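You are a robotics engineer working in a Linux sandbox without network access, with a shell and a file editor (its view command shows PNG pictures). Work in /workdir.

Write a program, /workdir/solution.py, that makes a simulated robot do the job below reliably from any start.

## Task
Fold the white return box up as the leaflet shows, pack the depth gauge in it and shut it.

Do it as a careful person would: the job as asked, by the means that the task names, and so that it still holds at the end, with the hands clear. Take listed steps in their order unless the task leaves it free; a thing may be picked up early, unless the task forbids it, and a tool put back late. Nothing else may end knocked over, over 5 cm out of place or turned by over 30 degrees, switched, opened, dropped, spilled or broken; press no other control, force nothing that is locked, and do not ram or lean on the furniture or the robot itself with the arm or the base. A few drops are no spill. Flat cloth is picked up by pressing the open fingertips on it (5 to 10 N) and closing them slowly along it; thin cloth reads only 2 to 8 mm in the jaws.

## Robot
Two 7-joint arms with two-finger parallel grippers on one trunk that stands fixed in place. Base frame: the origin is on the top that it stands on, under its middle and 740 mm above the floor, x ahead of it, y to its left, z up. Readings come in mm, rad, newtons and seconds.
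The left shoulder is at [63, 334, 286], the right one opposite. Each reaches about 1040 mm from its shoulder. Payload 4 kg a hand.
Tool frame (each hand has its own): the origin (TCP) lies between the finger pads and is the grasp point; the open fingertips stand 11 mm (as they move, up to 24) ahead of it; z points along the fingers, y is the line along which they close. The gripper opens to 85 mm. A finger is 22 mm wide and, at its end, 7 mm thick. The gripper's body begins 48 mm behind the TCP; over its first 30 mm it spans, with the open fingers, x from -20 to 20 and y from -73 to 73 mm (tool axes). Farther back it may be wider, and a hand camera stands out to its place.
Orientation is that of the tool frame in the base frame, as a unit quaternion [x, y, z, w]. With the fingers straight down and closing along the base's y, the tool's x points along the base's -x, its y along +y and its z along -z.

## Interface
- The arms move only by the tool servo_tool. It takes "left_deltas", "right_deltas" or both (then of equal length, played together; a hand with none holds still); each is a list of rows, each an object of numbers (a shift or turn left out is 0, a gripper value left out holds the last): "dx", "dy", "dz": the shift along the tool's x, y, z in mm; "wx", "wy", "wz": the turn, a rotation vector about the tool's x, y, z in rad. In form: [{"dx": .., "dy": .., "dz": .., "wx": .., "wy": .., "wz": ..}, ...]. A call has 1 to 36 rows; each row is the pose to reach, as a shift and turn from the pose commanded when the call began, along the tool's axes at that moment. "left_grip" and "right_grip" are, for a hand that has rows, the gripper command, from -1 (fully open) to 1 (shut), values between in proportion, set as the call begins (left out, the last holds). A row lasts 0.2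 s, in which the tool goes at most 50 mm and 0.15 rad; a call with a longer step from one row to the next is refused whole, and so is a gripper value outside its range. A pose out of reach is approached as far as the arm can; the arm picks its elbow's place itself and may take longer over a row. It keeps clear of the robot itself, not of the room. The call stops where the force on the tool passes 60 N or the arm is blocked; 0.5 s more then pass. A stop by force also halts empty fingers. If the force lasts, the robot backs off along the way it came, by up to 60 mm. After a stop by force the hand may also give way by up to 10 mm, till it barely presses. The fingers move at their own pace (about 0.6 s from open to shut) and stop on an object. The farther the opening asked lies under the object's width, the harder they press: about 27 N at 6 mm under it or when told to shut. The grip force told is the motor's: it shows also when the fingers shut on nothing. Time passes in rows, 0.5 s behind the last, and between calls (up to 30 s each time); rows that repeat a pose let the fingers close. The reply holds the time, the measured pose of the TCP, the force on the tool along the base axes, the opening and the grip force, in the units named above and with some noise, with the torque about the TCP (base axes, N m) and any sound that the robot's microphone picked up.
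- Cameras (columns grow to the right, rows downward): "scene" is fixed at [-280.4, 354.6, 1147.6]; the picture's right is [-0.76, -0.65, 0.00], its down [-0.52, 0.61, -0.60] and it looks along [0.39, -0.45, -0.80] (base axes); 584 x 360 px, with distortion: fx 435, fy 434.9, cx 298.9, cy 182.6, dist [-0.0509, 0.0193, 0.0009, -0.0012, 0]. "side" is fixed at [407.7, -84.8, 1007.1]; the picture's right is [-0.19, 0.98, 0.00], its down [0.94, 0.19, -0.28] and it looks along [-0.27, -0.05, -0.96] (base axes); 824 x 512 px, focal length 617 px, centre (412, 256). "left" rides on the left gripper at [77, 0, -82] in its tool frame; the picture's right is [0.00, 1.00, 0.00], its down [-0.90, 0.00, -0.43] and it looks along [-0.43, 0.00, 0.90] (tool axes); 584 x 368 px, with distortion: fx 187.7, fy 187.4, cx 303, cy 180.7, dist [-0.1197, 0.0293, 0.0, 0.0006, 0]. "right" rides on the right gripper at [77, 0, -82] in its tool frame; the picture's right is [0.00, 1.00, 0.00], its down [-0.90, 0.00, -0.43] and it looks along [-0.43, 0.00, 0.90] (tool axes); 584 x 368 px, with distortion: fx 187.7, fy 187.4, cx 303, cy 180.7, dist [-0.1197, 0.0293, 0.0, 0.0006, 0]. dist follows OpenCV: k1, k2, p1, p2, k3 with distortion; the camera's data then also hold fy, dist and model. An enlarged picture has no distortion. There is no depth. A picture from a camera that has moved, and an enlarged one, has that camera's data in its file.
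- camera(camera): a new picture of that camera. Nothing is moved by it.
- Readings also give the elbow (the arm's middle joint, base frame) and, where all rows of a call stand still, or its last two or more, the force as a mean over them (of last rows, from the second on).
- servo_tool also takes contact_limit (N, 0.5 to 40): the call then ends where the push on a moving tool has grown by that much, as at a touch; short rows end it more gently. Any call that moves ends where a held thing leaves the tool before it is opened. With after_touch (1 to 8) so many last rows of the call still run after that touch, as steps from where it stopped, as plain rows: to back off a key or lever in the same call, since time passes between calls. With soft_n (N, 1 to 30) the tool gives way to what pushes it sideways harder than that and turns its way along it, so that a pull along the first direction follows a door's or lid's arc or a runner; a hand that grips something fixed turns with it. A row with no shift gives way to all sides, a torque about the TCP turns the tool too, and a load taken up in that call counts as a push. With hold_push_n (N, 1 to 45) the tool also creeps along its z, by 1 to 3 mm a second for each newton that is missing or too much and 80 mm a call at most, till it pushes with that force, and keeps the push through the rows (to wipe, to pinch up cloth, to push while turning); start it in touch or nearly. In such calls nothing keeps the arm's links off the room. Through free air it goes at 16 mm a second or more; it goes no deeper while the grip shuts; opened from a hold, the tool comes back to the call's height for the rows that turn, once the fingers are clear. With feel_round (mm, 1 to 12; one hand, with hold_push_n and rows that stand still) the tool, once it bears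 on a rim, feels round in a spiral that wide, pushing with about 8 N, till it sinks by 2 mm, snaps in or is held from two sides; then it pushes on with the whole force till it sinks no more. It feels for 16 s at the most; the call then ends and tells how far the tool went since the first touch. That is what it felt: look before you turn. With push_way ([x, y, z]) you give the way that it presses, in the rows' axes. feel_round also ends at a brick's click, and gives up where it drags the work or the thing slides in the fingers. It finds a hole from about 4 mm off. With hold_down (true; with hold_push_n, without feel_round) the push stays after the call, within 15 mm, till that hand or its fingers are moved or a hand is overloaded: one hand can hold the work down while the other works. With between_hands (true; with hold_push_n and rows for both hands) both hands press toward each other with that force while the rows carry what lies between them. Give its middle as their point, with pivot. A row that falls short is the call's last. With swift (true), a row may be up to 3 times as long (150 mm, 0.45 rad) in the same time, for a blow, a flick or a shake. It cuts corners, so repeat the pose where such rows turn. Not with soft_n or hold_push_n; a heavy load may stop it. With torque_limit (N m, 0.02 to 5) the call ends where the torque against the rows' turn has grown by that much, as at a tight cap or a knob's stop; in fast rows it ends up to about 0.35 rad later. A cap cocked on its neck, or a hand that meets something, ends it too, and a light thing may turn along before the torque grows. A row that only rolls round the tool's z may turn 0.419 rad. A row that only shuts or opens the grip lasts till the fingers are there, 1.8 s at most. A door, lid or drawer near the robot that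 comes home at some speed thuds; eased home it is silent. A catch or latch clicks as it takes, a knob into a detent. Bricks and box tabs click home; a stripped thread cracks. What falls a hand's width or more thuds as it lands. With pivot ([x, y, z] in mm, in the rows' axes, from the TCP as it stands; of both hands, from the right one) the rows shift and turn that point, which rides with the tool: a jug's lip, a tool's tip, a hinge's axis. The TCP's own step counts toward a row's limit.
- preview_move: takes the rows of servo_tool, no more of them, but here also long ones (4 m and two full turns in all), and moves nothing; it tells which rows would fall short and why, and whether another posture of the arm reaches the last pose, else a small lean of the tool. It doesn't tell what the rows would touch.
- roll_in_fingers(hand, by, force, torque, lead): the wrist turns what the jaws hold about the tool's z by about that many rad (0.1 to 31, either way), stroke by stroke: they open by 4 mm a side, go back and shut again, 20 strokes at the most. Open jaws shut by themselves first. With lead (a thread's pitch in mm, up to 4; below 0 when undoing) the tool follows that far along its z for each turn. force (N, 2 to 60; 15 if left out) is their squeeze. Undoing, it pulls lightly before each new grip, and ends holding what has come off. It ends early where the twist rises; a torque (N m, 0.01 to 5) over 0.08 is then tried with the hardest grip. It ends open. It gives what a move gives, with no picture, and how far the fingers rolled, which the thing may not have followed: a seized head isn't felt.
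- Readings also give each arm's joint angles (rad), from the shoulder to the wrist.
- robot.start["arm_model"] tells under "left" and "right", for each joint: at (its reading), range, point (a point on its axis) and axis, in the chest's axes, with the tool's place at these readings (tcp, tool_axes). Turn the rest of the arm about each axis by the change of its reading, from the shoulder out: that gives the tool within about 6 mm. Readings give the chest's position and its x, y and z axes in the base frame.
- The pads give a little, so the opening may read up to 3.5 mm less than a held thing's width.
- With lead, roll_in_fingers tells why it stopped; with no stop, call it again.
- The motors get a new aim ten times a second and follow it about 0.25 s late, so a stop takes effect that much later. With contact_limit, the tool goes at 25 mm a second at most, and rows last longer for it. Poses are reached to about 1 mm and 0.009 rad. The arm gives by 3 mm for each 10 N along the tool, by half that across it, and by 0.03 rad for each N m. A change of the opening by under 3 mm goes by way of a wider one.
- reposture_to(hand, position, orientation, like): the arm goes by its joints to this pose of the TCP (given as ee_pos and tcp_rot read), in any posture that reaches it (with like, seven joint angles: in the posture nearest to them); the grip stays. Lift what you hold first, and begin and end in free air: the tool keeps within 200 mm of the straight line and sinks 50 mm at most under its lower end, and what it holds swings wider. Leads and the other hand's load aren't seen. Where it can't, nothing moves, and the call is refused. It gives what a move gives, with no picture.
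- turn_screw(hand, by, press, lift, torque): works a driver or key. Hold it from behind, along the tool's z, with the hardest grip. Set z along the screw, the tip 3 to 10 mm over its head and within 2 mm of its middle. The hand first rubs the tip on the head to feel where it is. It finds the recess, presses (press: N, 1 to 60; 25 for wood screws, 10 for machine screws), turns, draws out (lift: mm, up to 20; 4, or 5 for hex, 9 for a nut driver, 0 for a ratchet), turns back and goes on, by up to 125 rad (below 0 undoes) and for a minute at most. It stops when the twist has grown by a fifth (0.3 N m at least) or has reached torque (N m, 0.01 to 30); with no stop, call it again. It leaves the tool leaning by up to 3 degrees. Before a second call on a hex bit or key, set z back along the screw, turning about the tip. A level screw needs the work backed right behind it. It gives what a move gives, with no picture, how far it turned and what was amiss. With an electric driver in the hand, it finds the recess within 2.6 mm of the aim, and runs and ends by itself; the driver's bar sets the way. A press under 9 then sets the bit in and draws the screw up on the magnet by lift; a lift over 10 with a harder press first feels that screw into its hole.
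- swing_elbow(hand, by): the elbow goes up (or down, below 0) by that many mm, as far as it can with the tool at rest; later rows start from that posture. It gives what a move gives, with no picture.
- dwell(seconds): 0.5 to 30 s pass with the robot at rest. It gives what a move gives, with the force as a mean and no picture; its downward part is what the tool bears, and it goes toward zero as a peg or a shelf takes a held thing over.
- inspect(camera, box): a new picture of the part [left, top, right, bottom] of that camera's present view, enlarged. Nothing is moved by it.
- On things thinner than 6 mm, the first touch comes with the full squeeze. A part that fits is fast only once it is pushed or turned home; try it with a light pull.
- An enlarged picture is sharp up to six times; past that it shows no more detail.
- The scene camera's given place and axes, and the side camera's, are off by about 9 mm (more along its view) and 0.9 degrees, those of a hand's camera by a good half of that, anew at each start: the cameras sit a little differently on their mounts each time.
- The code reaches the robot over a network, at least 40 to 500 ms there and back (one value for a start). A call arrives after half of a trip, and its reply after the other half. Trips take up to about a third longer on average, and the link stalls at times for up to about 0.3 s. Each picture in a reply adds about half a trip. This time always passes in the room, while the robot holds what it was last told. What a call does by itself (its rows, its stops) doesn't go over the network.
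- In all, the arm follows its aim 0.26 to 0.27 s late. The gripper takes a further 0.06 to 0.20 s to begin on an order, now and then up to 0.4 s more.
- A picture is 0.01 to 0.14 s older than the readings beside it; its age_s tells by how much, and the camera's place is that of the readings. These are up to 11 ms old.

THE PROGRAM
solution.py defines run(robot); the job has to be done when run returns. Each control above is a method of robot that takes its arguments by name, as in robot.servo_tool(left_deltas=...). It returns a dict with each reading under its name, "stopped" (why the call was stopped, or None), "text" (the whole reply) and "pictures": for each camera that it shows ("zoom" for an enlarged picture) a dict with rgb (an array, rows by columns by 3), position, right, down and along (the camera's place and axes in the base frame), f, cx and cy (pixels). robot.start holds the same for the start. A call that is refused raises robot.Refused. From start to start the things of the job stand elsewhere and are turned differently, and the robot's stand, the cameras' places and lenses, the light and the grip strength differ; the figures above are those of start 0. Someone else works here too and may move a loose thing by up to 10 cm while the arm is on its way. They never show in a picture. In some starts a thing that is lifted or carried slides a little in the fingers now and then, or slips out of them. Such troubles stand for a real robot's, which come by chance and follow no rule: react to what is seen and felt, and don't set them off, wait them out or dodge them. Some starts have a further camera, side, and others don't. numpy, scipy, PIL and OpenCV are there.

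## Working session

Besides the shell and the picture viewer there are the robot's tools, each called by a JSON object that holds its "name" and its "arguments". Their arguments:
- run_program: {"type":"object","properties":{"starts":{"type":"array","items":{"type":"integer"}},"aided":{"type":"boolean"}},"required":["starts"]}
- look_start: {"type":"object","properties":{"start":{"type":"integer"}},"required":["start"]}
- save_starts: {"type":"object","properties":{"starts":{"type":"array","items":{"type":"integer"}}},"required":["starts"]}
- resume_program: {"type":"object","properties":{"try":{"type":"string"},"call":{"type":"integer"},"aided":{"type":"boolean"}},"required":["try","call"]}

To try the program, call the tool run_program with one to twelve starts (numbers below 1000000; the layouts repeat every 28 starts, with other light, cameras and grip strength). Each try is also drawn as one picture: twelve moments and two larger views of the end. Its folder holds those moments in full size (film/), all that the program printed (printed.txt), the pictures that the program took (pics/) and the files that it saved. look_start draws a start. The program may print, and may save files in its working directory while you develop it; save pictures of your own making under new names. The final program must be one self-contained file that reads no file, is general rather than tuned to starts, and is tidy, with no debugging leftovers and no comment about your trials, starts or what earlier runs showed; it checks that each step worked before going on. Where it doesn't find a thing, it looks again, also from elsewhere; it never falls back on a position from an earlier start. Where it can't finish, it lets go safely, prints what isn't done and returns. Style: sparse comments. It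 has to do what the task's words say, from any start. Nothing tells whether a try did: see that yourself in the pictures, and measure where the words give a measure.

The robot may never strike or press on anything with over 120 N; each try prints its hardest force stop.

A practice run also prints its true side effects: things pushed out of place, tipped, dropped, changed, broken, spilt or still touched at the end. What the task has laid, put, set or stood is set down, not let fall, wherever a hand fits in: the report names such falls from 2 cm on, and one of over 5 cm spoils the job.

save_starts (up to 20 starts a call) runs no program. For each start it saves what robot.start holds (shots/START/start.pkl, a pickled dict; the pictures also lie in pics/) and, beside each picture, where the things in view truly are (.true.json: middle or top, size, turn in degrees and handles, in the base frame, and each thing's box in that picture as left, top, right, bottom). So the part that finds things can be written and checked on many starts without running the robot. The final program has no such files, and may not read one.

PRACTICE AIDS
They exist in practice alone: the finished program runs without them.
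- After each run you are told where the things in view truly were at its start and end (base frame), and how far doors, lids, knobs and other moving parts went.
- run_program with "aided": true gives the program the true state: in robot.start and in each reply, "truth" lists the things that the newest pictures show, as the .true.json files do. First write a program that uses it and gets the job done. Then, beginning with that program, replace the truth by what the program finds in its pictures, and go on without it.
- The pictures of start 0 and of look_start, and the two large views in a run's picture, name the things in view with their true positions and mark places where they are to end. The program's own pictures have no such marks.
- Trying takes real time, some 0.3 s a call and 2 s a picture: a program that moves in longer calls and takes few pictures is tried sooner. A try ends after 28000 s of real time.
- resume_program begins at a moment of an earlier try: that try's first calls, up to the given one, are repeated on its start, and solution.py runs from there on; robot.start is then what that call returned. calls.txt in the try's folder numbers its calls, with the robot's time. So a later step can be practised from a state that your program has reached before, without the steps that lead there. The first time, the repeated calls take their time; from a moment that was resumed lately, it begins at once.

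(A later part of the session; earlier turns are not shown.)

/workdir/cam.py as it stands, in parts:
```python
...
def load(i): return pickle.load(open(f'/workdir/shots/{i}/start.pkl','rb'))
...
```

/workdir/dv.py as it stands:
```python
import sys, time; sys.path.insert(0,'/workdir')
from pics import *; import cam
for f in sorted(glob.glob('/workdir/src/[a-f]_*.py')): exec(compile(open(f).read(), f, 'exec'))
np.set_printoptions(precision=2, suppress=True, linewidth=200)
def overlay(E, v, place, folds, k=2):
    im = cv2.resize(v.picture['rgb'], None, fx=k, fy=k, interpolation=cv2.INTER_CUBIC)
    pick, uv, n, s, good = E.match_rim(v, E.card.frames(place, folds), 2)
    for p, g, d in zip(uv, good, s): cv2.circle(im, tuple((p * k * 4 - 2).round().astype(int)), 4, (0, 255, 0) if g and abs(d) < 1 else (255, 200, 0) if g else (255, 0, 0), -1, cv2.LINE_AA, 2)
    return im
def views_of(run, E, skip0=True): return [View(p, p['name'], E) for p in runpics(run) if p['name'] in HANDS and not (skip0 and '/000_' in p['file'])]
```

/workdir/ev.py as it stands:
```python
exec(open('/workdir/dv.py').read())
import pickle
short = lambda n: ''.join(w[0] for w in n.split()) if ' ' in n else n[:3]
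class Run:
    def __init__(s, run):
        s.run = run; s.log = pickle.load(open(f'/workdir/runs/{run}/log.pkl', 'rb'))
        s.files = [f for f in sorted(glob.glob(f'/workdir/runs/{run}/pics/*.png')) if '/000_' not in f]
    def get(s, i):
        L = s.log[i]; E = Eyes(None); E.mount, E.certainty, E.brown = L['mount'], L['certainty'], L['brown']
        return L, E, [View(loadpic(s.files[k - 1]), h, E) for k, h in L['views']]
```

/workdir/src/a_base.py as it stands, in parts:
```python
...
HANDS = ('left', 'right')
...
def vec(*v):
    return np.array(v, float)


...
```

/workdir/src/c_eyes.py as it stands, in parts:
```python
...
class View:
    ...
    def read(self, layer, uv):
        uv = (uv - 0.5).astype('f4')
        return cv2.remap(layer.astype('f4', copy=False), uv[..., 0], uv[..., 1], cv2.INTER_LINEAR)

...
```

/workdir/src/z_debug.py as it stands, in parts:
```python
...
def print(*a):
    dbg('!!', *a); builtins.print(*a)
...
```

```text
truly, at the end (base frame, mm): white return box middle [375.0, 143.0, 2.0], turned -160.0 degrees; depth gauge middle [375.0, 145.0, 13.0], turned -160.0 degrees; white return box inside top [375.0, 141.0, 3.0], turned -160.0 degrees; white return box lid middle [376.0, 138.0, 39.0], turned to 91.4 degrees (shut 90.0, open 0.0); white return box wall top middle [354.0, 198.0, 41.0], turned to 84.3 degrees (shut 90.0, open 0.0); white return box back wall middle [396.0, 85.0, 21.0], turned to 90.6 degrees (shut 90.0, open 0.0); white return box lid flap middle [357.0, 191.0, 21.0], turned to 88.9 degrees (shut 90.0, open 0.0); white return box inner wall middle [356.0, 194.0, 22.0], turned to 94.6 degrees (shut 90.0, open 0.0); white return box right lid wing middle [303.0, 113.0, 24.0], turned to 87.0 degrees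 (shut 90.0, open 0.0); white return box front wall middle [353.0, 201.0, 21.0], turned to 89.2 degrees (shut 90.0, open 0.0); white return box left lid wing middle [448.0, 167.0, 24.0], turned to 87.0 degrees (shut 90.0, open 0.0); white return box right back ear middle [339.0, 67.0, 21.0], turned to 89.9 degrees (shut 90.0, open 0.0); white return box left back ear middle [451.0, 109.0, 21.0], turned to 89.9 degrees (shut 90.0, open 0.0); white return box right side middle [298.0, 114.0, 21.0], turned to 89.1 degrees (shut 90.0, open 0.0); white return box left side middle [451.0, 171.0, 21.0], turned to 89.1 degrees (shut 90.0, open 0.0); white return box right front ear middle [300.0, 177.0, 21.0], turned to 89.5 degrees (shut 90.0, open 0.0)
truly, parts that move: white return box right front ear turns from 90 (shut) to 0 (open) degrees: -0 at the start, -52 to 146.4 on the way, 89.5 at the end; white return box lid flap turns from 90 (shut) to 0 (open) degrees: 0 at the start, -0.1 to 127.3 on the way, 88.9 at the end; white return box inner wall turns from 90 (shut) to 0 (open) degrees: 0 at the start, 0 to 108.4 on the way, 94.6 at the end; white return box left lid wing turns from 90 (shut) to 0 (open) degrees: 0 at the start, 0 to 107.9 on the way, 87 at the end; white return box wall top turns from 90 (shut) to 0 (open) degrees: -0 at the start, -0 to 139.8 on the way, 84.3 at the end; white return box right side turns from 90 (shut) to 0 (open) degrees: 0 at the start, 0 to 153.3 on the way, 89.1 at the end; white return box front wall turns from 90 (shut) to 0 (open) degrees: -0 at the start, -0.1 to 90.7 on the way, 89.2 at the end; white return box lid turns from 90 (shut) to 0 (open) degrees: -0 at the start, -0.2 to 91.4 on the way, 91.4 at the end
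The box is folded, packed and shut.

start 77: the program ran to its end; ended at 985 s after 468 calls; force stops 1, the hardest at 60 N; side effects: none; picture: runs/081_start77/film.png
truly, at the start (base frame, mm): white return box middle [211.0, -120.0, 2.0], turned 62.0 degrees; depth gauge middle [298.0, 75.0, 10.0], turned 51.0 degrees; white return box inside top [210.0, -119.0, 3.0], turned 62.0 degrees; white return box right front ear middle [332.0, -70.0, 2.0], turned to -0.0 degrees (shut 90.0, open 0.0); white return box right side middle [259.0, -31.0, 2.0], turned to 0.0 degrees (shut 90.0, open 0.0); white return box inner wall middle [323.0, -180.0, 2.0], turned to 0.0 degrees (shut 90.0, open 0.0); white return box wall top middle [303.0, -169.0, 2.0], turned to -0.0 degrees (shut 90.0, open 0.0); white return box front wall middle [283.0, -159.0, 2.0], turned to -0.0 degrees (shut 90.0, open 0.0)
truly, at the end (base frame, mm): white return box middle [297.0, 14.0, 2.0], turned -11.0 degrees; depth gauge middle [293.0, 8.0, 13.0], turned -11.0 degrees; white return box inside top [297.0, 16.0, 3.0], turned -11.0 degrees; white return box lid middle [298.0, 19.0, 38.0], turned to 91.9 degrees (shut 90.0, open 0.0); white return box wall top middle [286.0, -43.0, 41.0], turned to 83.9 degrees (shut 90.0, open 0.0); white return box back wall middle [309.0, 75.0, 21.0], turned to 90.6 degrees (shut 90.0, open 0.0); white return box inner wall middle [286.0, -39.0, 22.0], turned to 95.0 degrees (shut 90.0, open 0.0); white return box lid flap middle [287.0, -36.0, 20.0], turned to 88.5 degrees (shut 90.0, open 0.0); white return box front wall middle [285.0, -46.0, 21.0], turned to 89.2 degrees (shut 90.0, open 0.0); white return box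 right lid wing middle [374.0, 2.0, 24.0], turned to 87.0 degrees (shut 90.0, open 0.0); white return box left lid wing middle [221.0, 32.0, 24.0], turned to 87.0 degrees (shut 90.0, open 0.0); white return box right back ear middle [367.0, 60.0, 21.0], turned to 90.0 degrees (shut 90.0, open 0.0); white return box left back ear middle [250.0, 83.0, 21.0], turned to 90.0 degrees (shut 90.0, open 0.0); white return box right side middle [377.0, -2.0, 21.0], turned to 89.2 degrees (shut 90.0, open 0.0); white return box left side middle [217.0, 30.0, 21.0], turned to 89.2 degrees (shut 90.0, open 0.0); white return box right front ear middle [342.0, -54.0, 21.0], turned to 89.5 degrees (shut 90.0, open 0.0)
truly, parts that move: white return box right front ear turns from 90 (shut) to 0 (open) degrees: -0 at the start, -69.6 to 151.8 on the way, 89.5 at the end; white return box right side turns from 90 (shut) to 0 (open) degrees: 0 at the start, -0.1 to 158.3 on the way, 89.2 at the end; white return box inner wall turns from 90 (shut) to 0 (open) degrees: 0 at the start, -0.3 to 106.8 on the way, 95 at the end; white return box wall top turns from 90 (shut) to 0 (open) degrees: -0 at the start, -0 to 138.7 on the way, 83.9 at the end; white return box front wall turns from 90 (shut) to 0 (open) degrees: -0 at the start, -0 to 90.7 on the way, 89.2 at the end; white return box left front ear turns from 90 (shut) to 0 (open) degrees: -0 at the start, -31.5 to 149.9 on the way, 89.5 at the end; white return box left side turns from 90 (shut) to 0 (open) degrees: 0 at the start, 0 to 147.8 on the way, 89.2 at the end; white return box left back ear turns from 90 (shut) to 0 (open) degrees: 0 at the start, -31.5 to 148.4 on the way, 90 at the end
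left side: stopped in row 8 (right hand): the force on the tool passed its limit at 60 N (the readings are from after the stop); the commanded pose is now the measured one
The box is folded, packed and shut.

start 78: the program ran to its end; ended at 1543 s after 673 calls; force stops 0; side effects: none; picture: runs/081_start78/film.png
truly, at the start (base frame, mm): white return box middle [93.0, -181.0, 2.0], turned 158.0 degrees; depth gauge middle [150.0, 147.0, 10.0], turned -38.0 degrees; white return box inside top [93.0, -183.0, 3.0], turned 158.0 degrees
truly, at the end (base frame, mm): white return box middle [176.0, -84.0, 2.0], turned 10.0 degrees; depth gauge middle [178.0, -83.0, 13.0], turned -170.0 degrees; white return box inside top [176.0, -83.0, 3.0], turned 10.0 degrees; white return box lid middle [175.0, -80.0, 38.0], turned to 92.1 degrees (shut 90.0, open 0.0); white return box wall top middle [186.0, -142.0, 41.0], turned to 84.9 degrees (shut 90.0, open 0.0); white return box inner wall middle [185.0, -138.0, 22.0], turned to 94.0 degrees (shut 90.0, open 0.0); white return box lid flap middle [185.0, -135.0, 20.0], turned to 88.2 degrees (shut 90.0, open 0.0); white return box back wall middle [165.0, -24.0, 21.0], turned to 90.6 degrees (shut 90.0, open 0.0); white return box front wall middle [187.0, -145.0, 21.0], turned to 89.2 degrees (shut 90.0, open 0.0); white return box left lid wing middle [99.0, -95.0, 24.0], turned to 87.1 degrees (shut 90.0, open 0.0); white return box right lid wing middle [252.0, -68.0, 24.0], turned to 87.1 degrees (shut 90.0, open 0.0); white return box left side middle [95.0, -98.0, 21.0], turned to 89.6 degrees (shut 90.0, open 0.0); white return box left back ear middle [107.0, -37.0, 21.0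], turned to 90.0 degrees (shut 90.0, open 0.0); white return box right back ear middle [224.0, -17.0, 21.0], turned to 90.0 degrees (shut 90.0, open 0.0); white return box right side middle [256.0, -70.0, 21.0], turned to 89.6 degrees (shut 90.0, open 0.0); white return box left front ear middle [129.0, -152.0, 21.0], turned to 89.5 degrees (shut 90.0, open 0.0)
truly, parts that move: white return box left front ear turns from 90 (shut) to 0 (open) degrees: -0 at the start, -68.8 to 153.1 on the way, 89.5 at the end; white return box left side turns from 90 (shut) to 0 (open) degrees: 0 at the start, 0 to 158.1 on the way, 89.6 at the end; white return box left back ear turns from 90 (shut) to 0 (open) degrees: 0 at the start, -68.8 to 149.7 on the way, 90 at the end; white return box front wall turns from 90 (shut) to 0 (open) degrees: -0 at the start, -0.1 to 90.7 on the way, 89.2 at the end; white return box wall top turns from 90 (shut) to 0 (open) degrees: -0 at the start, -0 to 137.4 on the way, 84.9 at the end; white return box inner wall turns from 90 (shut) to 0 (open) degrees: 0 at the start, 0 to 110.8 on the way, 94 at the end; white return box left lid wing turns from 90 (shut) to 0 (open) degrees: 0 at the start, 0 to 116.2 on the way, 87.1 at the end; white return box back wall turns from 90 (shut) to 0 (open) degrees: -0 at the start, -0.3 to 90.7 on the way, 90.6 at the end
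The box is folded, packed and shut.

start 79: the program ran to its end; ended at 1106 s after 505 calls; force stops 0; side effects: none; picture: runs/081_start79/film.png
truly, at the start (base frame, mm): white return box middle [172.0, -115.0, 2.0], turned 113.0 degrees; depth gauge middle [68.0, 121.0, 10.0], turned 154.0 degrees; white return box inside top [171.0, -116.0, 3.0], turned 113.0 degrees; white return box inner wall middle [289.0, -66.0, 2.0], turned to 0.0 degrees (shut 90.0, open 0.0); white return box wall top middle [268.0, -75.0, 2.0], turned to -0.0 degrees (shut 90.0, open 0.0); white return box left front ear middle [287.0, -176.0, 2.0], turned to -0.0 degrees (shut 90.0, open 0.0); white return box front wall middle [247.0, -84.0, 2.0], turned to -0.0 degrees (shut 90.0, open 0.0); white return box left side middle [212.0, -208.0, 2.0], turned to 0.0 degrees (shut 90.0, open 0.0); white return box right front ear middle [209.0, 10.0, 2.0], turned to -0.0 degrees (shut 90.0, open 0.0)
truly, at the end (base frame, mm): white return box middle [258.0, 36.0, 2.0], turned -22.0 degrees; depth gauge middle [254.0, 37.0, 13.0], turned 158.0 degrees; white return box inside top [259.0, 38.0, 3.0], turned -22.0 degrees; white return box lid middle [260.0, 41.0, 37.0], turned to 92.8 degrees (shut 90.0, open 0.0); white return box wall top middle [236.0, -18.0, 41.0], turned to 83.2 degrees (shut 90.0, open 0.0); white return box back wall middle [281.0, 93.0, 21.0], turned to 90.6 degrees (shut 90.0, open 0.0); white return box inner wall middle [238.0, -14.0, 22.0], turned to 95.7 degrees (shut 90.0, open 0.0); white return box lid flap middle [239.0, -11.0, 19.0], turned to 87.5 degrees (shut 90.0, open 0.0); white return box front wall middle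 [235.0, -21.0, 21.0], turned to 89.3 degrees (shut 90.0, open 0.0); white return box right lid wing middle [331.0, 10.0, 23.0], turned to 87.1 degrees (shut 90.0, open 0.0); white return box left lid wing middle [187.0, 68.0, 23.0], turned to 87.1 degrees (shut 90.0, open 0.0); white return box right side middle [334.0, 6.0, 21.0], turned to 89.4 degrees (shut 90.0, open 0.0); white return box left back ear middle [225.0, 113.0, 21.0], turned to 89.9 degrees (shut 90.0, open 0.0); white return box left side middle [182.0, 67.0, 21.0], turned to 89.4 degrees (shut 90.0, open 0.0); white return box right front ear middle [290.0, -39.0, 21.0], turned to 89.5 degrees (shut 90.0, open 0.0); white return box left front ear middle [183.0, 4.0, 21.0], turned to 89.5 degrees (shut 90.0, open 0.0)
truly, parts that move: white return box inner wall turns from 90 (shut) to 0 (open) degrees: 0 at the start, 0 to 110.1 on the way, 95.7 at the end; white return box wall top turns from 90 (shut) to 0 (open) degrees: -0 at the start, -0 to 139.1 on the way, 83.2 at the end; white return box left front ear turns from 90 (shut) to 0 (open) degrees: -0 at the start, -72.6 to 149.3 on the way, 89.5 at the end; white return box front wall turns from 90 (shut) to 0 (open) degrees: -0 at the start, -0 to 90.7 on the way, 89.3 at the end; white return box left side turns from 90 (shut) to 0 (open) degrees: 0 at the start, -0.1 to 159 on the way, 89.4 at the end; white return box right front ear turns from 90 (shut) to 0 (open) degrees: -0 at the start, -69.7 to 148.7 on the way, 89.5 at the end; white return box left back ear turns from 90 (shut) to 0 (open) degrees: 0 at the start, -72.5 to 148.2 on the way, 89.9 at the end; white return box back wall turns from 90 (shut) to 0 (open) degrees: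 -0 at the start, -0.3 to 90.6 on the way, 90.6 at the end
The box is folded, packed and shut.

start 80: the program ran to its end; ended at 961 s after 457 calls; force stops 0; side effects: none; picture: runs/081_start80/film.png
truly, at the start (base frame, mm): white return box middle [196.0, -158.0, 2.0], turned 33.0 degrees; depth gauge middle [259.0, 37.0, 10.0], turned -77.0 degrees; white return box inside top [195.0, -156.0, 3.0], turned 33.0 degrees; white return box right side middle [281.0, -103.0, 2.0], turned to 0.0 degrees (shut 90.0, open 0.0); white return box right front ear middle [325.0, -172.0, 2.0], turned to -0.0 degrees (shut 90.0, open 0.0); white return box right back ear middle [236.0, -35.0, 2.0], turned to 0.0 degrees (shut 90.0, open 0.0); white return box right lid wing middle [185.0, 26.0, 2.0], turned to 0.0 degrees (shut 90.0, open 0.0); white return box front wall middle [240.0, -226.0, 2.0], turned to -0.0 degrees (shut 90.0, open 0.0); white return box back wall middle [151.0, -90.0, 2.0], turned to -0.0 degrees (shut 90.0, open 0.0); white return box wall top middle [252.0, -245.0, 2.0], turned to -0.0 degrees (shut 90.0, open 0.0); white return box inner wall middle [265.0, -264.0, 2.0], turned to -0.0 degrees (shut 90.0, open 0.0); white return box lid middle [110.0, -26.0, 2.0], turned to -0.0 degrees (shut 90.0, open 0.0); white return box left side middle [111.0, -213.0, 2.0], turned to 0.0 degrees (shut 90.0, open 0.0); white return box lid flap middle [71.0, 34.0, 2.0], turned to 0.0 degrees (shut 90.0, open 0.0)
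truly, at the end (base frame, mm): white return box middle [359.0, 83.0, 2.0], turned -159.0 degrees; depth gauge middle [359.0, 85.0, 13.0], turned 20.0 degrees; white return box inside top [360.0, 81.0, 3.0], turned -159.0 degrees; white return box lid middle [361.0, 78.0, 38.0], turned to 91.9 degrees (shut 90.0, open 0.0); white return box wall top middle [339.0, 138.0, 41.0], turned to 81.8 degrees (shut 90.0, open 0.0); white return box back wall middle [381.0, 25.0, 21.0], turned to 90.6 degrees (shut 90.0, open 0.0); white return box inner wall middle [340.0, 134.0, 22.0], turned to 97.0 degrees (shut 90.0, open 0.0); white return box lid flap middle [341.0, 131.0, 20.0], turned to 88.5 degrees (shut 90.0, open 0.0); white return box front wall middle [338.0, 141.0, 21.0], turned to 89.3 degrees (shut 90.0, open 0.0); white return box left lid wing middle [433.0, 107.0, 24.0], turned to 87.0 degrees (shut 90.0, open 0.0); white return box right lid wing middle [288.0, 53.0, 24.0], turned to 87.0 degrees (shut 90.0, open 0.0); white return box left back ear middle [436.0, 49.0, 21.0], turned to 90.0 degrees (shut 90.0, open 0.0); white return box right back ear middle [324.0, 7.0, 21.0], turned to 90.0 degrees (shut 90.0, open 0.0); white return box left side middle [436.0, 111.0, 21.0], turned to 89.2 degrees (shut 90.0, open 0.0); white return box right side middle [283.0, 54.0, 21.0], turned to 89.2 degrees (shut 90.0, open 0.0); white return box left front ear middle [393.0, 158.0, 21.0], turned to 89.5 degrees (shut 90.0, open 0.0)
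truly, parts that move: white return box right side turns from 90 (shut) to 0 (open) degrees: 0 at the start, 0 to 153 on the way, 89.2 at the end; white return box right front ear turns from 90 (shut) to 0 (open) degrees: -0 at the start, -50.6 to 147.4 on the way, 89.5 at the end; white return box right back ear turns from 90 (shut) to 0 (open) degrees: 0 at the start, -50.5 to 151.7 on the way, 90 at the end; white return box right lid wing turns from 90 (shut) to 0 (open) degrees: 0 at the start, 0 to 115.6 on the way, 87 at the end; white return box front wall turns from 90 (shut) to 0 (open) degrees: -0 at the start, -0 to 90.8 on the way, 89.3 at the end; white return box back wall turns from 90 (shut) to 0 (open) degrees: -0 at the start, -0.2 to 90.7 on the way, 90.6 at the end; white return box wall top turns from 90 (shut) to 0 (open) degrees: -0 at the start, -0 to 139.7 on the way, 81.8 at the end; white return box inner wall turns from 90 (shut) to 0 (open) degrees: -0 at the start, -0 to 109 on the way, 97 at the end
left side: the gauge is not in the fingers
The box is folded, packed and shut.

start 81: the program ran to its end; ended at 1527 s after 690 calls; force stops 0; side effects: none; picture: runs/081_start81/film.png
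truly, at the start (base frame, mm): white return box middle [182.0, -85.0, 2.0], turned 111.0 degrees; depth gauge middle [187.0, 115.0, 10.0], turned 28.0 degrees; white return box inside top [180.0, -86.0, 3.0], turned 111.0 degrees; white return box inner wall middle [300.0, -39.0, 2.0], turned to -0.0 degrees (shut 90.0, open 0.0); white return box right front ear middle [222.0, 39.0, 2.0], turned to -0.0 degrees (shut 90.0, open 0.0); white return box left front ear middle [295.0, -149.0, 2.0], turned to -0.0 degrees (shut 90.0, open 0.0); white return box wall top middle [279.0, -47.0, 2.0], turned to -0.0 degrees (shut 90.0, open 0.0); white return box left side middle [219.0, -180.0, 2.0], turned to 0.0 degrees (shut 90.0, open 0.0); white return box front wall middle [257.0, -56.0, 2.0], turned to -0.0 degrees (shut 90.0, open 0.0); white return box left back ear middle [144.0, -209.0, 2.0], turned to 0.0 degrees (shut 90.0, open 0.0); white return box right side middle [145.0, 9.0, 2.0], turned to 0.0 degrees (shut 90.0, open 0.0); white return box left lid wing middle [67.0, -229.0, 2.0], turned to 0.0 degrees (shut 90.0, open 0.0)
truly, at the end (base frame, mm): white return box middle [237.0, 34.0, 2.0], turned -21.0 degrees; depth gauge middle [235.0, 30.0, 13.0], turned -21.0 degrees; white return box inside top [237.0, 36.0, 3.0], turned -21.0 degrees; white return box lid middle [238.0, 38.0, 38.0], turned to 91.9 degrees (shut 90.0, open 0.0); white return box wall top middle [215.0, -21.0, 41.0], turned to 82.8 degrees (shut 90.0, open 0.0); white return box back wall middle [259.0, 91.0, 21.0], turned to 90.6 degrees (shut 90.0, open 0.0); white return box inner wall middle [217.0, -17.0, 22.0], turned to 96.1 degrees (shut 90.0, open 0.0); white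 return box lid flap middle [218.0, -14.0, 20.0], turned to 88.4 degrees (shut 90.0, open 0.0); white return box front wall middle [214.0, -24.0, 21.0], turned to 89.3 degrees (shut 90.0, open 0.0); white return box right lid wing middle [310.0, 8.0, 24.0], turned to 87.1 degrees (shut 90.0, open 0.0); white return box left lid wing middle [165.0, 65.0, 24.0], turned to 87.1 degrees (shut 90.0, open 0.0); white return box right back ear middle [313.0, 67.0, 21.0], turned to 90.0 degrees (shut 90.0, open 0.0); white return box left back ear middle [202.0, 110.0, 21.0], turned to 90.0 degrees (shut 90.0, open 0.0); white return box right side middle [313.0, 4.0, 21.0], turned to 89.4 degrees (shut 90.0, open 0.0); white return box left side middle [161.0, 64.0, 21.0], turned to 89.4 degrees (shut 90.0, open 0.0); white return box right front ear middle [269.0, -41.0, 21.0], turned to 89.5 degrees (shut 90.0, open 0.0)
truly, parts that move: white return box inner wall turns from 90 (shut) to 0 (open) degrees: -0 at the start, -0.1 to 108.4 on the way, 96.1 at the end; white return box right front ear turns from 90 (shut) to 0 (open) degrees: -0 at the start, -72.4 to 145.7 on the way, 89.5 at the end; white return box left front ear turns from 90 (shut) to 0 (open) degrees: -0 at the start, -71.7 to 152.7 on the way, 89.5 at the end; white return box wall top turns from 90 (shut) to 0 (open) degrees: -0 at the start, -0 to 139.9 on the way, 82.8 at the end; white return box left side turns from 90 (shut) to 0 (open) degrees: 0 at the start, 0 to 158.8 on the way, 89.4 at the end; white return box front wall turns from 90 (shut) to 0 (open) degrees: -0 at the start, -0.1 to 90.7 on the way, 89.3 at the end; white return box left back ear turns from 90 (shut) to 0 (open) degrees: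 0 at the start, -71.6 to 150 on the way, 90 at the end; white return box right side turns from 90 (shut) to 0 (open) degrees: 0 at the start, 0 to 159 on the way, 89.4 at the end
depth gauge: the box has been pushed away
The box is folded, packed and shut.

start 82: the program ran to its end; ended at 1616 s after 691 calls; force stops 0; side effects: none; picture: runs/081_start82/film.png
truly, at the start (base frame, mm): white return box middle [151.0, -144.0, 2.0], turned 144.0 degrees; depth gauge middle [171.0, 101.0, 10.0], turned 114.0 degrees; white return box inside top [150.0, -145.0, 3.0], turned 144.0 degrees; white return box left front ear middle [281.0, -135.0, 2.0], turned to -0.0 degrees (shut 90.0, open 0.0)
truly, at the end (base frame, mm): white return box middle [181.0, -86.0, 2.0], turned 9.0 degrees; depth gauge middle [176.0, -93.0, 13.0], turned -171.0 degrees; white return box inside top [181.0, -84.0, 3.0], turned 9.0 degrees; white return box lid middle [181.0, -82.0, 38.0], turned to 92.1 degrees (shut 90.0, open 0.0); white return box wall top middle [190.0, -144.0, 41.0], turned to 85.8 degrees (shut 90.0, open 0.0); white return box back wall middle [172.0, -25.0, 21.0], turned to 90.6 degrees (shut 90.0, open 0.0); white return box inner wall middle [190.0, -140.0, 22.0], turned to 93.1 degrees (shut 90.0, open 0.0); white return box lid flap middle [189.0, -137.0, 20.0], turned to 88.3 degrees (shut 90.0, open 0.0); white return box front wall middle [191.0, -147.0, 21.0], turned to 89.2 degrees (shut 90.0, open 0.0); white return box left lid wing middle [104.0, -95.0, 24.0], turned to 87.0 degrees (shut 90.0, open 0.0); white return box right lid wing middle [258.0, -72.0, 24.0], turned to 87.1 degrees (shut 90.0, open 0.0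); white return box left back ear middle [114.0, -37.0, 21.0], turned to 90.0 degrees (shut 90.0, open 0.0); white return box right back ear middle [231.0, -20.0, 21.0], turned to 90.0 degrees (shut 90.0, open 0.0); white return box left side middle [100.0, -98.0, 21.0], turned to 89.3 degrees (shut 90.0, open 0.0); white return box right side middle [262.0, -74.0, 21.0], turned to 89.3 degrees (shut 90.0, open 0.0); white return box left front ear middle [133.0, -152.0, 21.0], turned to 89.5 degrees (shut 90.0, open 0.0)
truly, parts that move: white return box left front ear turns from 90 (shut) to 0 (open) degrees: -0 at the start, -70.6 to 148.5 on the way, 89.5 at the end; white return box left side turns from 90 (shut) to 0 (open) degrees: 0 at the start, 0 to 158.5 on the way, 89.3 at the end; white return box left back ear turns from 90 (shut) to 0 (open) degrees: 0 at the start, -70.6 to 149.7 on the way, 90 at the end; white return box front wall turns from 90 (shut) to 0 (open) degrees: -0 at the start, -0.1 to 90.8 on the way, 89.2 at the end; white return box wall top turns from 90 (shut) to 0 (open) degrees: -0 at the start, -0 to 140.3 on the way, 85.8 at the end; white return box back wall turns from 90 (shut) to 0 (open) degrees: -0 at the start, -0.2 to 90.7 on the way, 90.6 at the end; white return box inner wall turns from 90 (shut) to 0 (open) degrees: 0 at the start, 0 to 109.1 on the way, 93.1 at the end; white return box left lid wing turns from 90 (shut) to 0 (open) degrees: 0 at the start, 0 to 113.1 on the way, 87 at the end
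The box is folded, packed and shut.
```

```bash
cd /workdir; head -75 runs/081_start123/dbg.txt | cut -c1-150; echo; head -14 runs/081_start77/dbg.txt | cut -c1-150; for d in runs/081_*; do echo $d $(grep -c '^  >' $d/dbg.txt) $(grep -c 'off [-0-9]' $d/dbg.txt); done
```

```text
   stop row 7 (right hand): the force on the tool changed by as much as was asked; the  0,-0,-1 -0,0,2 carry_gauge pick_gauge
!! left side: stopped in row 7 (right hand): the force on the tool changed by as much as was asked; the commanded pose now lies on the row's line, as 
!! left side: the gauge has slid in the fingers and touches the table
  L3 FAILED [ 98.4  58.6 -66.9] 
  > 183,-377,-113 off -97,-57,67
  > 202,-439,-128 off -38,1,22
  > 212,-441,-136 off -8,-1,4
  > 220,-446,-139 off -20,-6,11
  > 221,-447,-139 off -19,-7,11
  > 221,-448,-139 off -19,-8,11
  > 220,-448,-139 off -20,-8,11
  > 221,-448,-139 off -19,-8,11
  > 221,-449,-140 off -19,-9,10
  > 221,-449,-140 off -19,-9,10
  > 221,-449,-140 off -19,-9,10
  > 221,-449,-140 off -19,-9,10
  > 221,-449,-140 off -19,-9,10
  > 221,-449,-140 off -19,-9,10
  > 222,-449,-140 off -18,-9,10
  > 222,-449,-140 off -18,-9,10
!! left side: the box could not be brought to a good place
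  > 222,-449,-140 off -18,-9,10
  > 222,-449,-140 off -18,-9,10
  > 222,-449,-140 off -18,-9,10
  > 222,-450,-140 off -18,-10,10
  > 222,-449,-141 off -18,-9,9
  > 222,-450,-141 off -18,-10,9
  > 222,-450,-141 off -18,-10,9
  > 222,-449,-141 off -18,-9,9
  > 222,-449,-141 off -18,-9,9
  > 223,-450,-141 off -17,-10,9
  > 223,-449,-141 off -17,-9,9
  > 223,-449,-141 off -17,-9,9
  > 223,-450,-141 off -17,-10,9
  > 223,-450,-141 off -17,-10,9
  > 223,-450,-141 off -17,-10,9
  > 223,-449,-141 off -17,-9,9
!! left side: the box could not be brought to a good place
  > 223,-450,-141 off -17,-10,9
  > 223,-450,-141 off -17,-10,9
  > 223,-449,-141 off -17,-9,9
  > 223,-449,-141 off -17,-9,9
  > 223,-449,-141 off -17,-9,9
  > 223,-449,-141 off -17,-9,9
  > 223,-449,-141 off -17,-9,9
  > 223,-449,-141 off -17,-9,9
  > 224,-449,-141 off -16,-9,9
  > 269,-374,-180 off -51,-54,40
  > 307,-325,-206 off -13,-5,14
0 LEFT SIDE t1262 308,-325,-206 r5 r28
  L94   ls 81/80 
  > 344,-323,-220 off 
1 RIGHT SIDE t1347 344,-323,-220 l2 r29
  L99   rs 82/82 
2 LEFT EARS t1397 345,-325,-219 r3 r29
  L102   lbe 78/83 lfe 83/83 
  > 358,-321,-310 off 
  > 367,-443,-390 off 7,-3,0
3 RIGHT EARS t1512 367,-443,-390 r5 r17
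  L109   rbe 80/81 rfe 82/83 
4 TOP t1572 365,-439,-390 r4 r15
  L112  [1.6 2.3 0.3] top 77/77 
5 FRONT WALL t1638 367,-433,-391 r4 r17
  L115   fro 42/44 top 73/68 
6 INNER WALL t1690 366,-430,-390 r7 r10
   heard click, click
  L118  [ 1.9 -0.7  0.9] fro 88/89 top 95/82 inn 96/97 
7 LEFT WING t1753 366,-430,-390 l2 r12
  L121   lw 56/60 
8 RIGHT WING t1812 367,-433,-389 r3 r11
  L124   rw 57/61 
  > 360,-299,-320 off 
9 FLAP t1897 360,-299,-320 l0 r18
  L129   fla 70/70 
  > 380,-239,-300 off 

  gauge 296,76,48 -> 300,-500,-90
   stop row 8 (right hand): the force on the tool passed its limit at 60 N (the reading -0,-1,0 1,1,4 arrange slide
!! left side: stopped in row 8 (right hand): the force on the tool passed its limit at 60 N (the readings are from after the stop); the commanded pose
  > 259,-43,119 off -21,-43,-41
  > 327,-17,147 off 27,-37,-23
  > 303,21,167 off 
0 LEFT SIDE t242 304,21,167 l0 r27
  L12   ls 82/79 
1 RIGHT SIDE t282 302,22,167 l2 r20
  L15   rs 81/82 
2 LEFT EARS t339 305,22,166 l0 r26
  L18   lfe 82/82 lbe 79/81 
3 RIGHT EARS t390 304,22,166 l0 r13
  L21   rfe 83/82 rbe 79/82 
runs/081_start123 49 44
runs/081_start135 8 1
runs/081_start73 6 1
runs/081_start74 6 1
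runs/081_start75 4 1
runs/081_start76 3 1
runs/081_start77 5 2
runs/081_start78 22 4
runs/081_start79 10 2
runs/081_start80 4 2
runs/081_start81 22 4
runs/081_start82 22 4
```

```bash
cd /workdir; cat > t4.py <<'EOF'
exec(open('/workdir/ev.py').read())
R = Run('081_start123')
for i in range(0, 12):
    L = R.log[i]; print(i, '%.0f' % L['time'], L['before'][0], L['place'], L['truth'][0], L['gauge']['centre'], L['gauge']['yaw'], L['ok'])
M = pickle.load(open('runs/081_start123/moves.pkl', 'rb'))
for k, m in enumerate(M[:150]):
    if 'slide' in m['by'] and m['by'][-1] in ('slide', 'press'):
        print(k + 1, '%.0f' % m['time'], m['by'][-1], *[(h[0], vec(*m[h + '_ee_pos']).round(), vec(*m[h + '_contact_force']).round(), vec(*m[h + '_moment']).round(2)) for h in HANDS if m[h + '_ee_pos'][2] < 60])
from PIL import Image
ims = []
for i in (2, 5, 9, 15):
    L, E, V = R.get(i); ims.append(np.concatenate([v.picture['rgb'] for v in V], 1))
Image.fromarray(np.concatenate(ims)).save('/tmp/t4.png')
EOF
python3 t4.py | sed 's/array//g' | cut -c1-170
```

```text
0 54 [ 240.84 -338.62  -56.43] [ 241.04 -337.25  -56.65] [ 240. -339.  -57.] [529.0, -438.0, 10.0] 76.0 True
1 87 [ 241.04 -337.25  -56.65] [ 241.07 -338.46  -56.64] [ 240. -339.  -57.] [573.0, -538.0, 10.0] 90.0 True
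2 94 [ 241.07 -338.46  -56.64] [ 240.47 -337.85  -56.51] [ 240. -339.  -57.] [573.0, -538.0, 10.0] 90.0 True
3 123 [ 279.41 -319.39 -179.87] [ 279.41 -319.39 -179.87] [ 181. -378. -113.] [573.0, -538.0, 10.0] 90.0 False
4 123 [ 279.41 -319.39 -179.87] [ 182.58 -377.13 -112.52] [ 181. -378. -113.] [573.0, -538.0, 10.0] 90.0 True
5 130 [ 182.58 -377.13 -112.52] [ 181.9 -377.1 -112.4] [ 181. -378. -113.] [573.0, -538.0, 10.0] 90.0 True
6 150 [ 239.31 -439.96 -149.88] [ 201.77 -439.25 -128.31] [ 201. -439. -129.] [573.0, -538.0, 10.0] 90.0 True
7 157 [ 201.77 -439.25 -128.31] [ 201.25 -439.57 -128.39] [ 201. -439. -129.] [573.0, -538.0, 10.0] 90.0 True
8 176 [ 219.49 -440.32 -140.07] [ 212.19 -441.45 -135.7 ] [ 212. -441. -136.] [573.0, -538.0, 10.0] 90.0 True
9 184 [ 212.19 -441.45 -135.7 ] [ 213.14 -440.77 -135.67] [ 212. -441. -136.] [573.0, -538.0, 10.0] 90.0 True
10 203 [ 240.95 -439.32 -149.97] [ 220.36 -446.1  -138.74] [ 219. -447. -139.] [573.0, -538.0, 10.0] 90.0 True
11 209 [ 220.36 -446.1  -138.74] [ 220.39 -446.34 -138.66] [ 219. -447. -139.] [573.0, -538.0, 10.0] 90.0 True
44 102 press ('r', ([ 372., -251.,   13.]), ([-3., -4., 19.]), ([-0.04,  0.08,  0.04]))
45 103 press ('r', ([ 372., -251.,   13.]), ([-1., -2., 16.]), ([-0.06,  0.09,  0.  ]))
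46 117 slide ('r', ([ 280., -475.,    9.]), ([ 4., -1.,  7.]), ([ 0.  , -0.03,  0.08]))
47 118 slide ('r', ([ 280., -475.,    9.]), ([ 2., -0.,  6.]), ([0.01, 0.02, 0.06]))
59 138 press ('r', ([ 327., -437.,   13.]), ([-2.,  0., 19.]), ([0.07, 0.2 , 0.03]))
60 140 press ('r', ([ 326., -436.,   13.]), ([ 0., -0., 18.]), ([ 0.06,  0.24, -0.01]))
61 146 slide ('r', ([ 318., -573.,   13.]), ([ 1.,  4., 15.]), ([0.3 , 0.18, 0.01]))
62 148 slide ('r', ([ 318., -573.,   13.]), ([ 1.,  5., 14.]), ([0.23, 0.18, 0.04]))
71 164 press ('r', ([ 382., -582.,   14.]), ([-0.,  2., 13.]), ([-0.01,  0.08, -0.05]))
72 166 press ('r', ([ 382., -581.,   14.]), ([-3.,  1., 16.]), ([-0.03,  0.15,  0.06]))
73 170 slide ('r', ([ 369., -612.,   13.]), ([ 1.,  5., 14.]), ([ 0.32, -0.26,  0.15]))
74 172 slide ('r', ([ 369., -612.,   13.]), ([ 0.,  4., 12.]), ([ 0.34, -0.28,  0.11]))
85 191 press ('r', ([ 324., -553.,   13.]), ([-3.,  2., 16.]), ([0.09, 0.08, 0.02]))
86 193 press ('r', ([ 323., -553.,   13.]), ([-0.,  1., 16.]), ([0.1 , 0.12, 0.01]))
87 197 slide ('r', ([ 320., -571.,   12.]), ([-2.,  6., 16.]), ([0.46, 0.24, 0.1 ]))
88 198 slide ('r', ([ 320., -571.,   12.]), ([-2.,  6., 17.]), ([0.47, 0.24, 0.13]))
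98 217 press ('r', ([ 325., -564.,   13.]), ([-3.,  1., 17.]), ([ 0.22,  0.26, -0.16]))
99 218 press ('r', ([ 324., -564.,   13.]), ([-0.,  2., 18.]), ([ 0.16,  0.15, -0.15]))
100 223 slide ('r', ([ 320., -572.,   12.]), ([ 0.,  5., 19.]), ([0.5 , 0.24, 0.09]))
101 224 slide ('r', ([ 320., -572.,   12.]), ([-1.,  6., 18.]), ([0.53, 0.29, 0.07]))
112 244 press ('r', ([ 325., -567.,   14.]), ([-0.,  2., 12.]), ([0.1 , 0.13, 0.06]))
113 246 press ('r', ([ 325., -566.,   13.]), ([-1.,  1., 17.]), ([0.17, 0.14, 0.06]))
114 250 slide ('r', ([ 320., -573.,   12.]), ([-0.,  4., 16.]), ([0.36, 0.26, 0.1 ]))
115 251 slide ('r', ([ 320., -573.,   12.]), ([ 0.,  3., 17.]), ([0.39, 0.24, 0.11]))
125 270 press ('r', ([ 324., -567.,   14.]), ([-2.,  2., 15.]), ([0.04, 0.09, 0.01]))
126 271 press ('r', ([ 324., -567.,   13.]), ([-3.,  1., 18.]), ([0.09, 0.12, 0.02]))
127 275 slide ('r', ([ 319., -573.,   12.]), ([ 2.,  5., 18.]), ([0.49, 0.28, 0.07]))
128 277 slide ('r', ([ 319., -573.,   12.]), ([ 2.,  4., 19.]), ([0.46, 0.28, 0.03]))
138 295 press ('r', ([ 322., -568.,   13.]), ([-3.,  1., 16.]), ([0.24, 0.16, 0.08]))
139 297 press ('r', ([ 322., -568.,   13.]), ([-3.,  0., 18.]), ([0.19, 0.12, 0.02]))
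140 301 slide ('r', ([ 318., -574.,   13.]), ([-1.,  3., 16.]), ([0.47, 0.29, 0.16]))
141 302 slide ('r', ([ 318., -574.,   13.]), ([-1.,  4., 17.]), ([0.49, 0.25, 0.13]))
```

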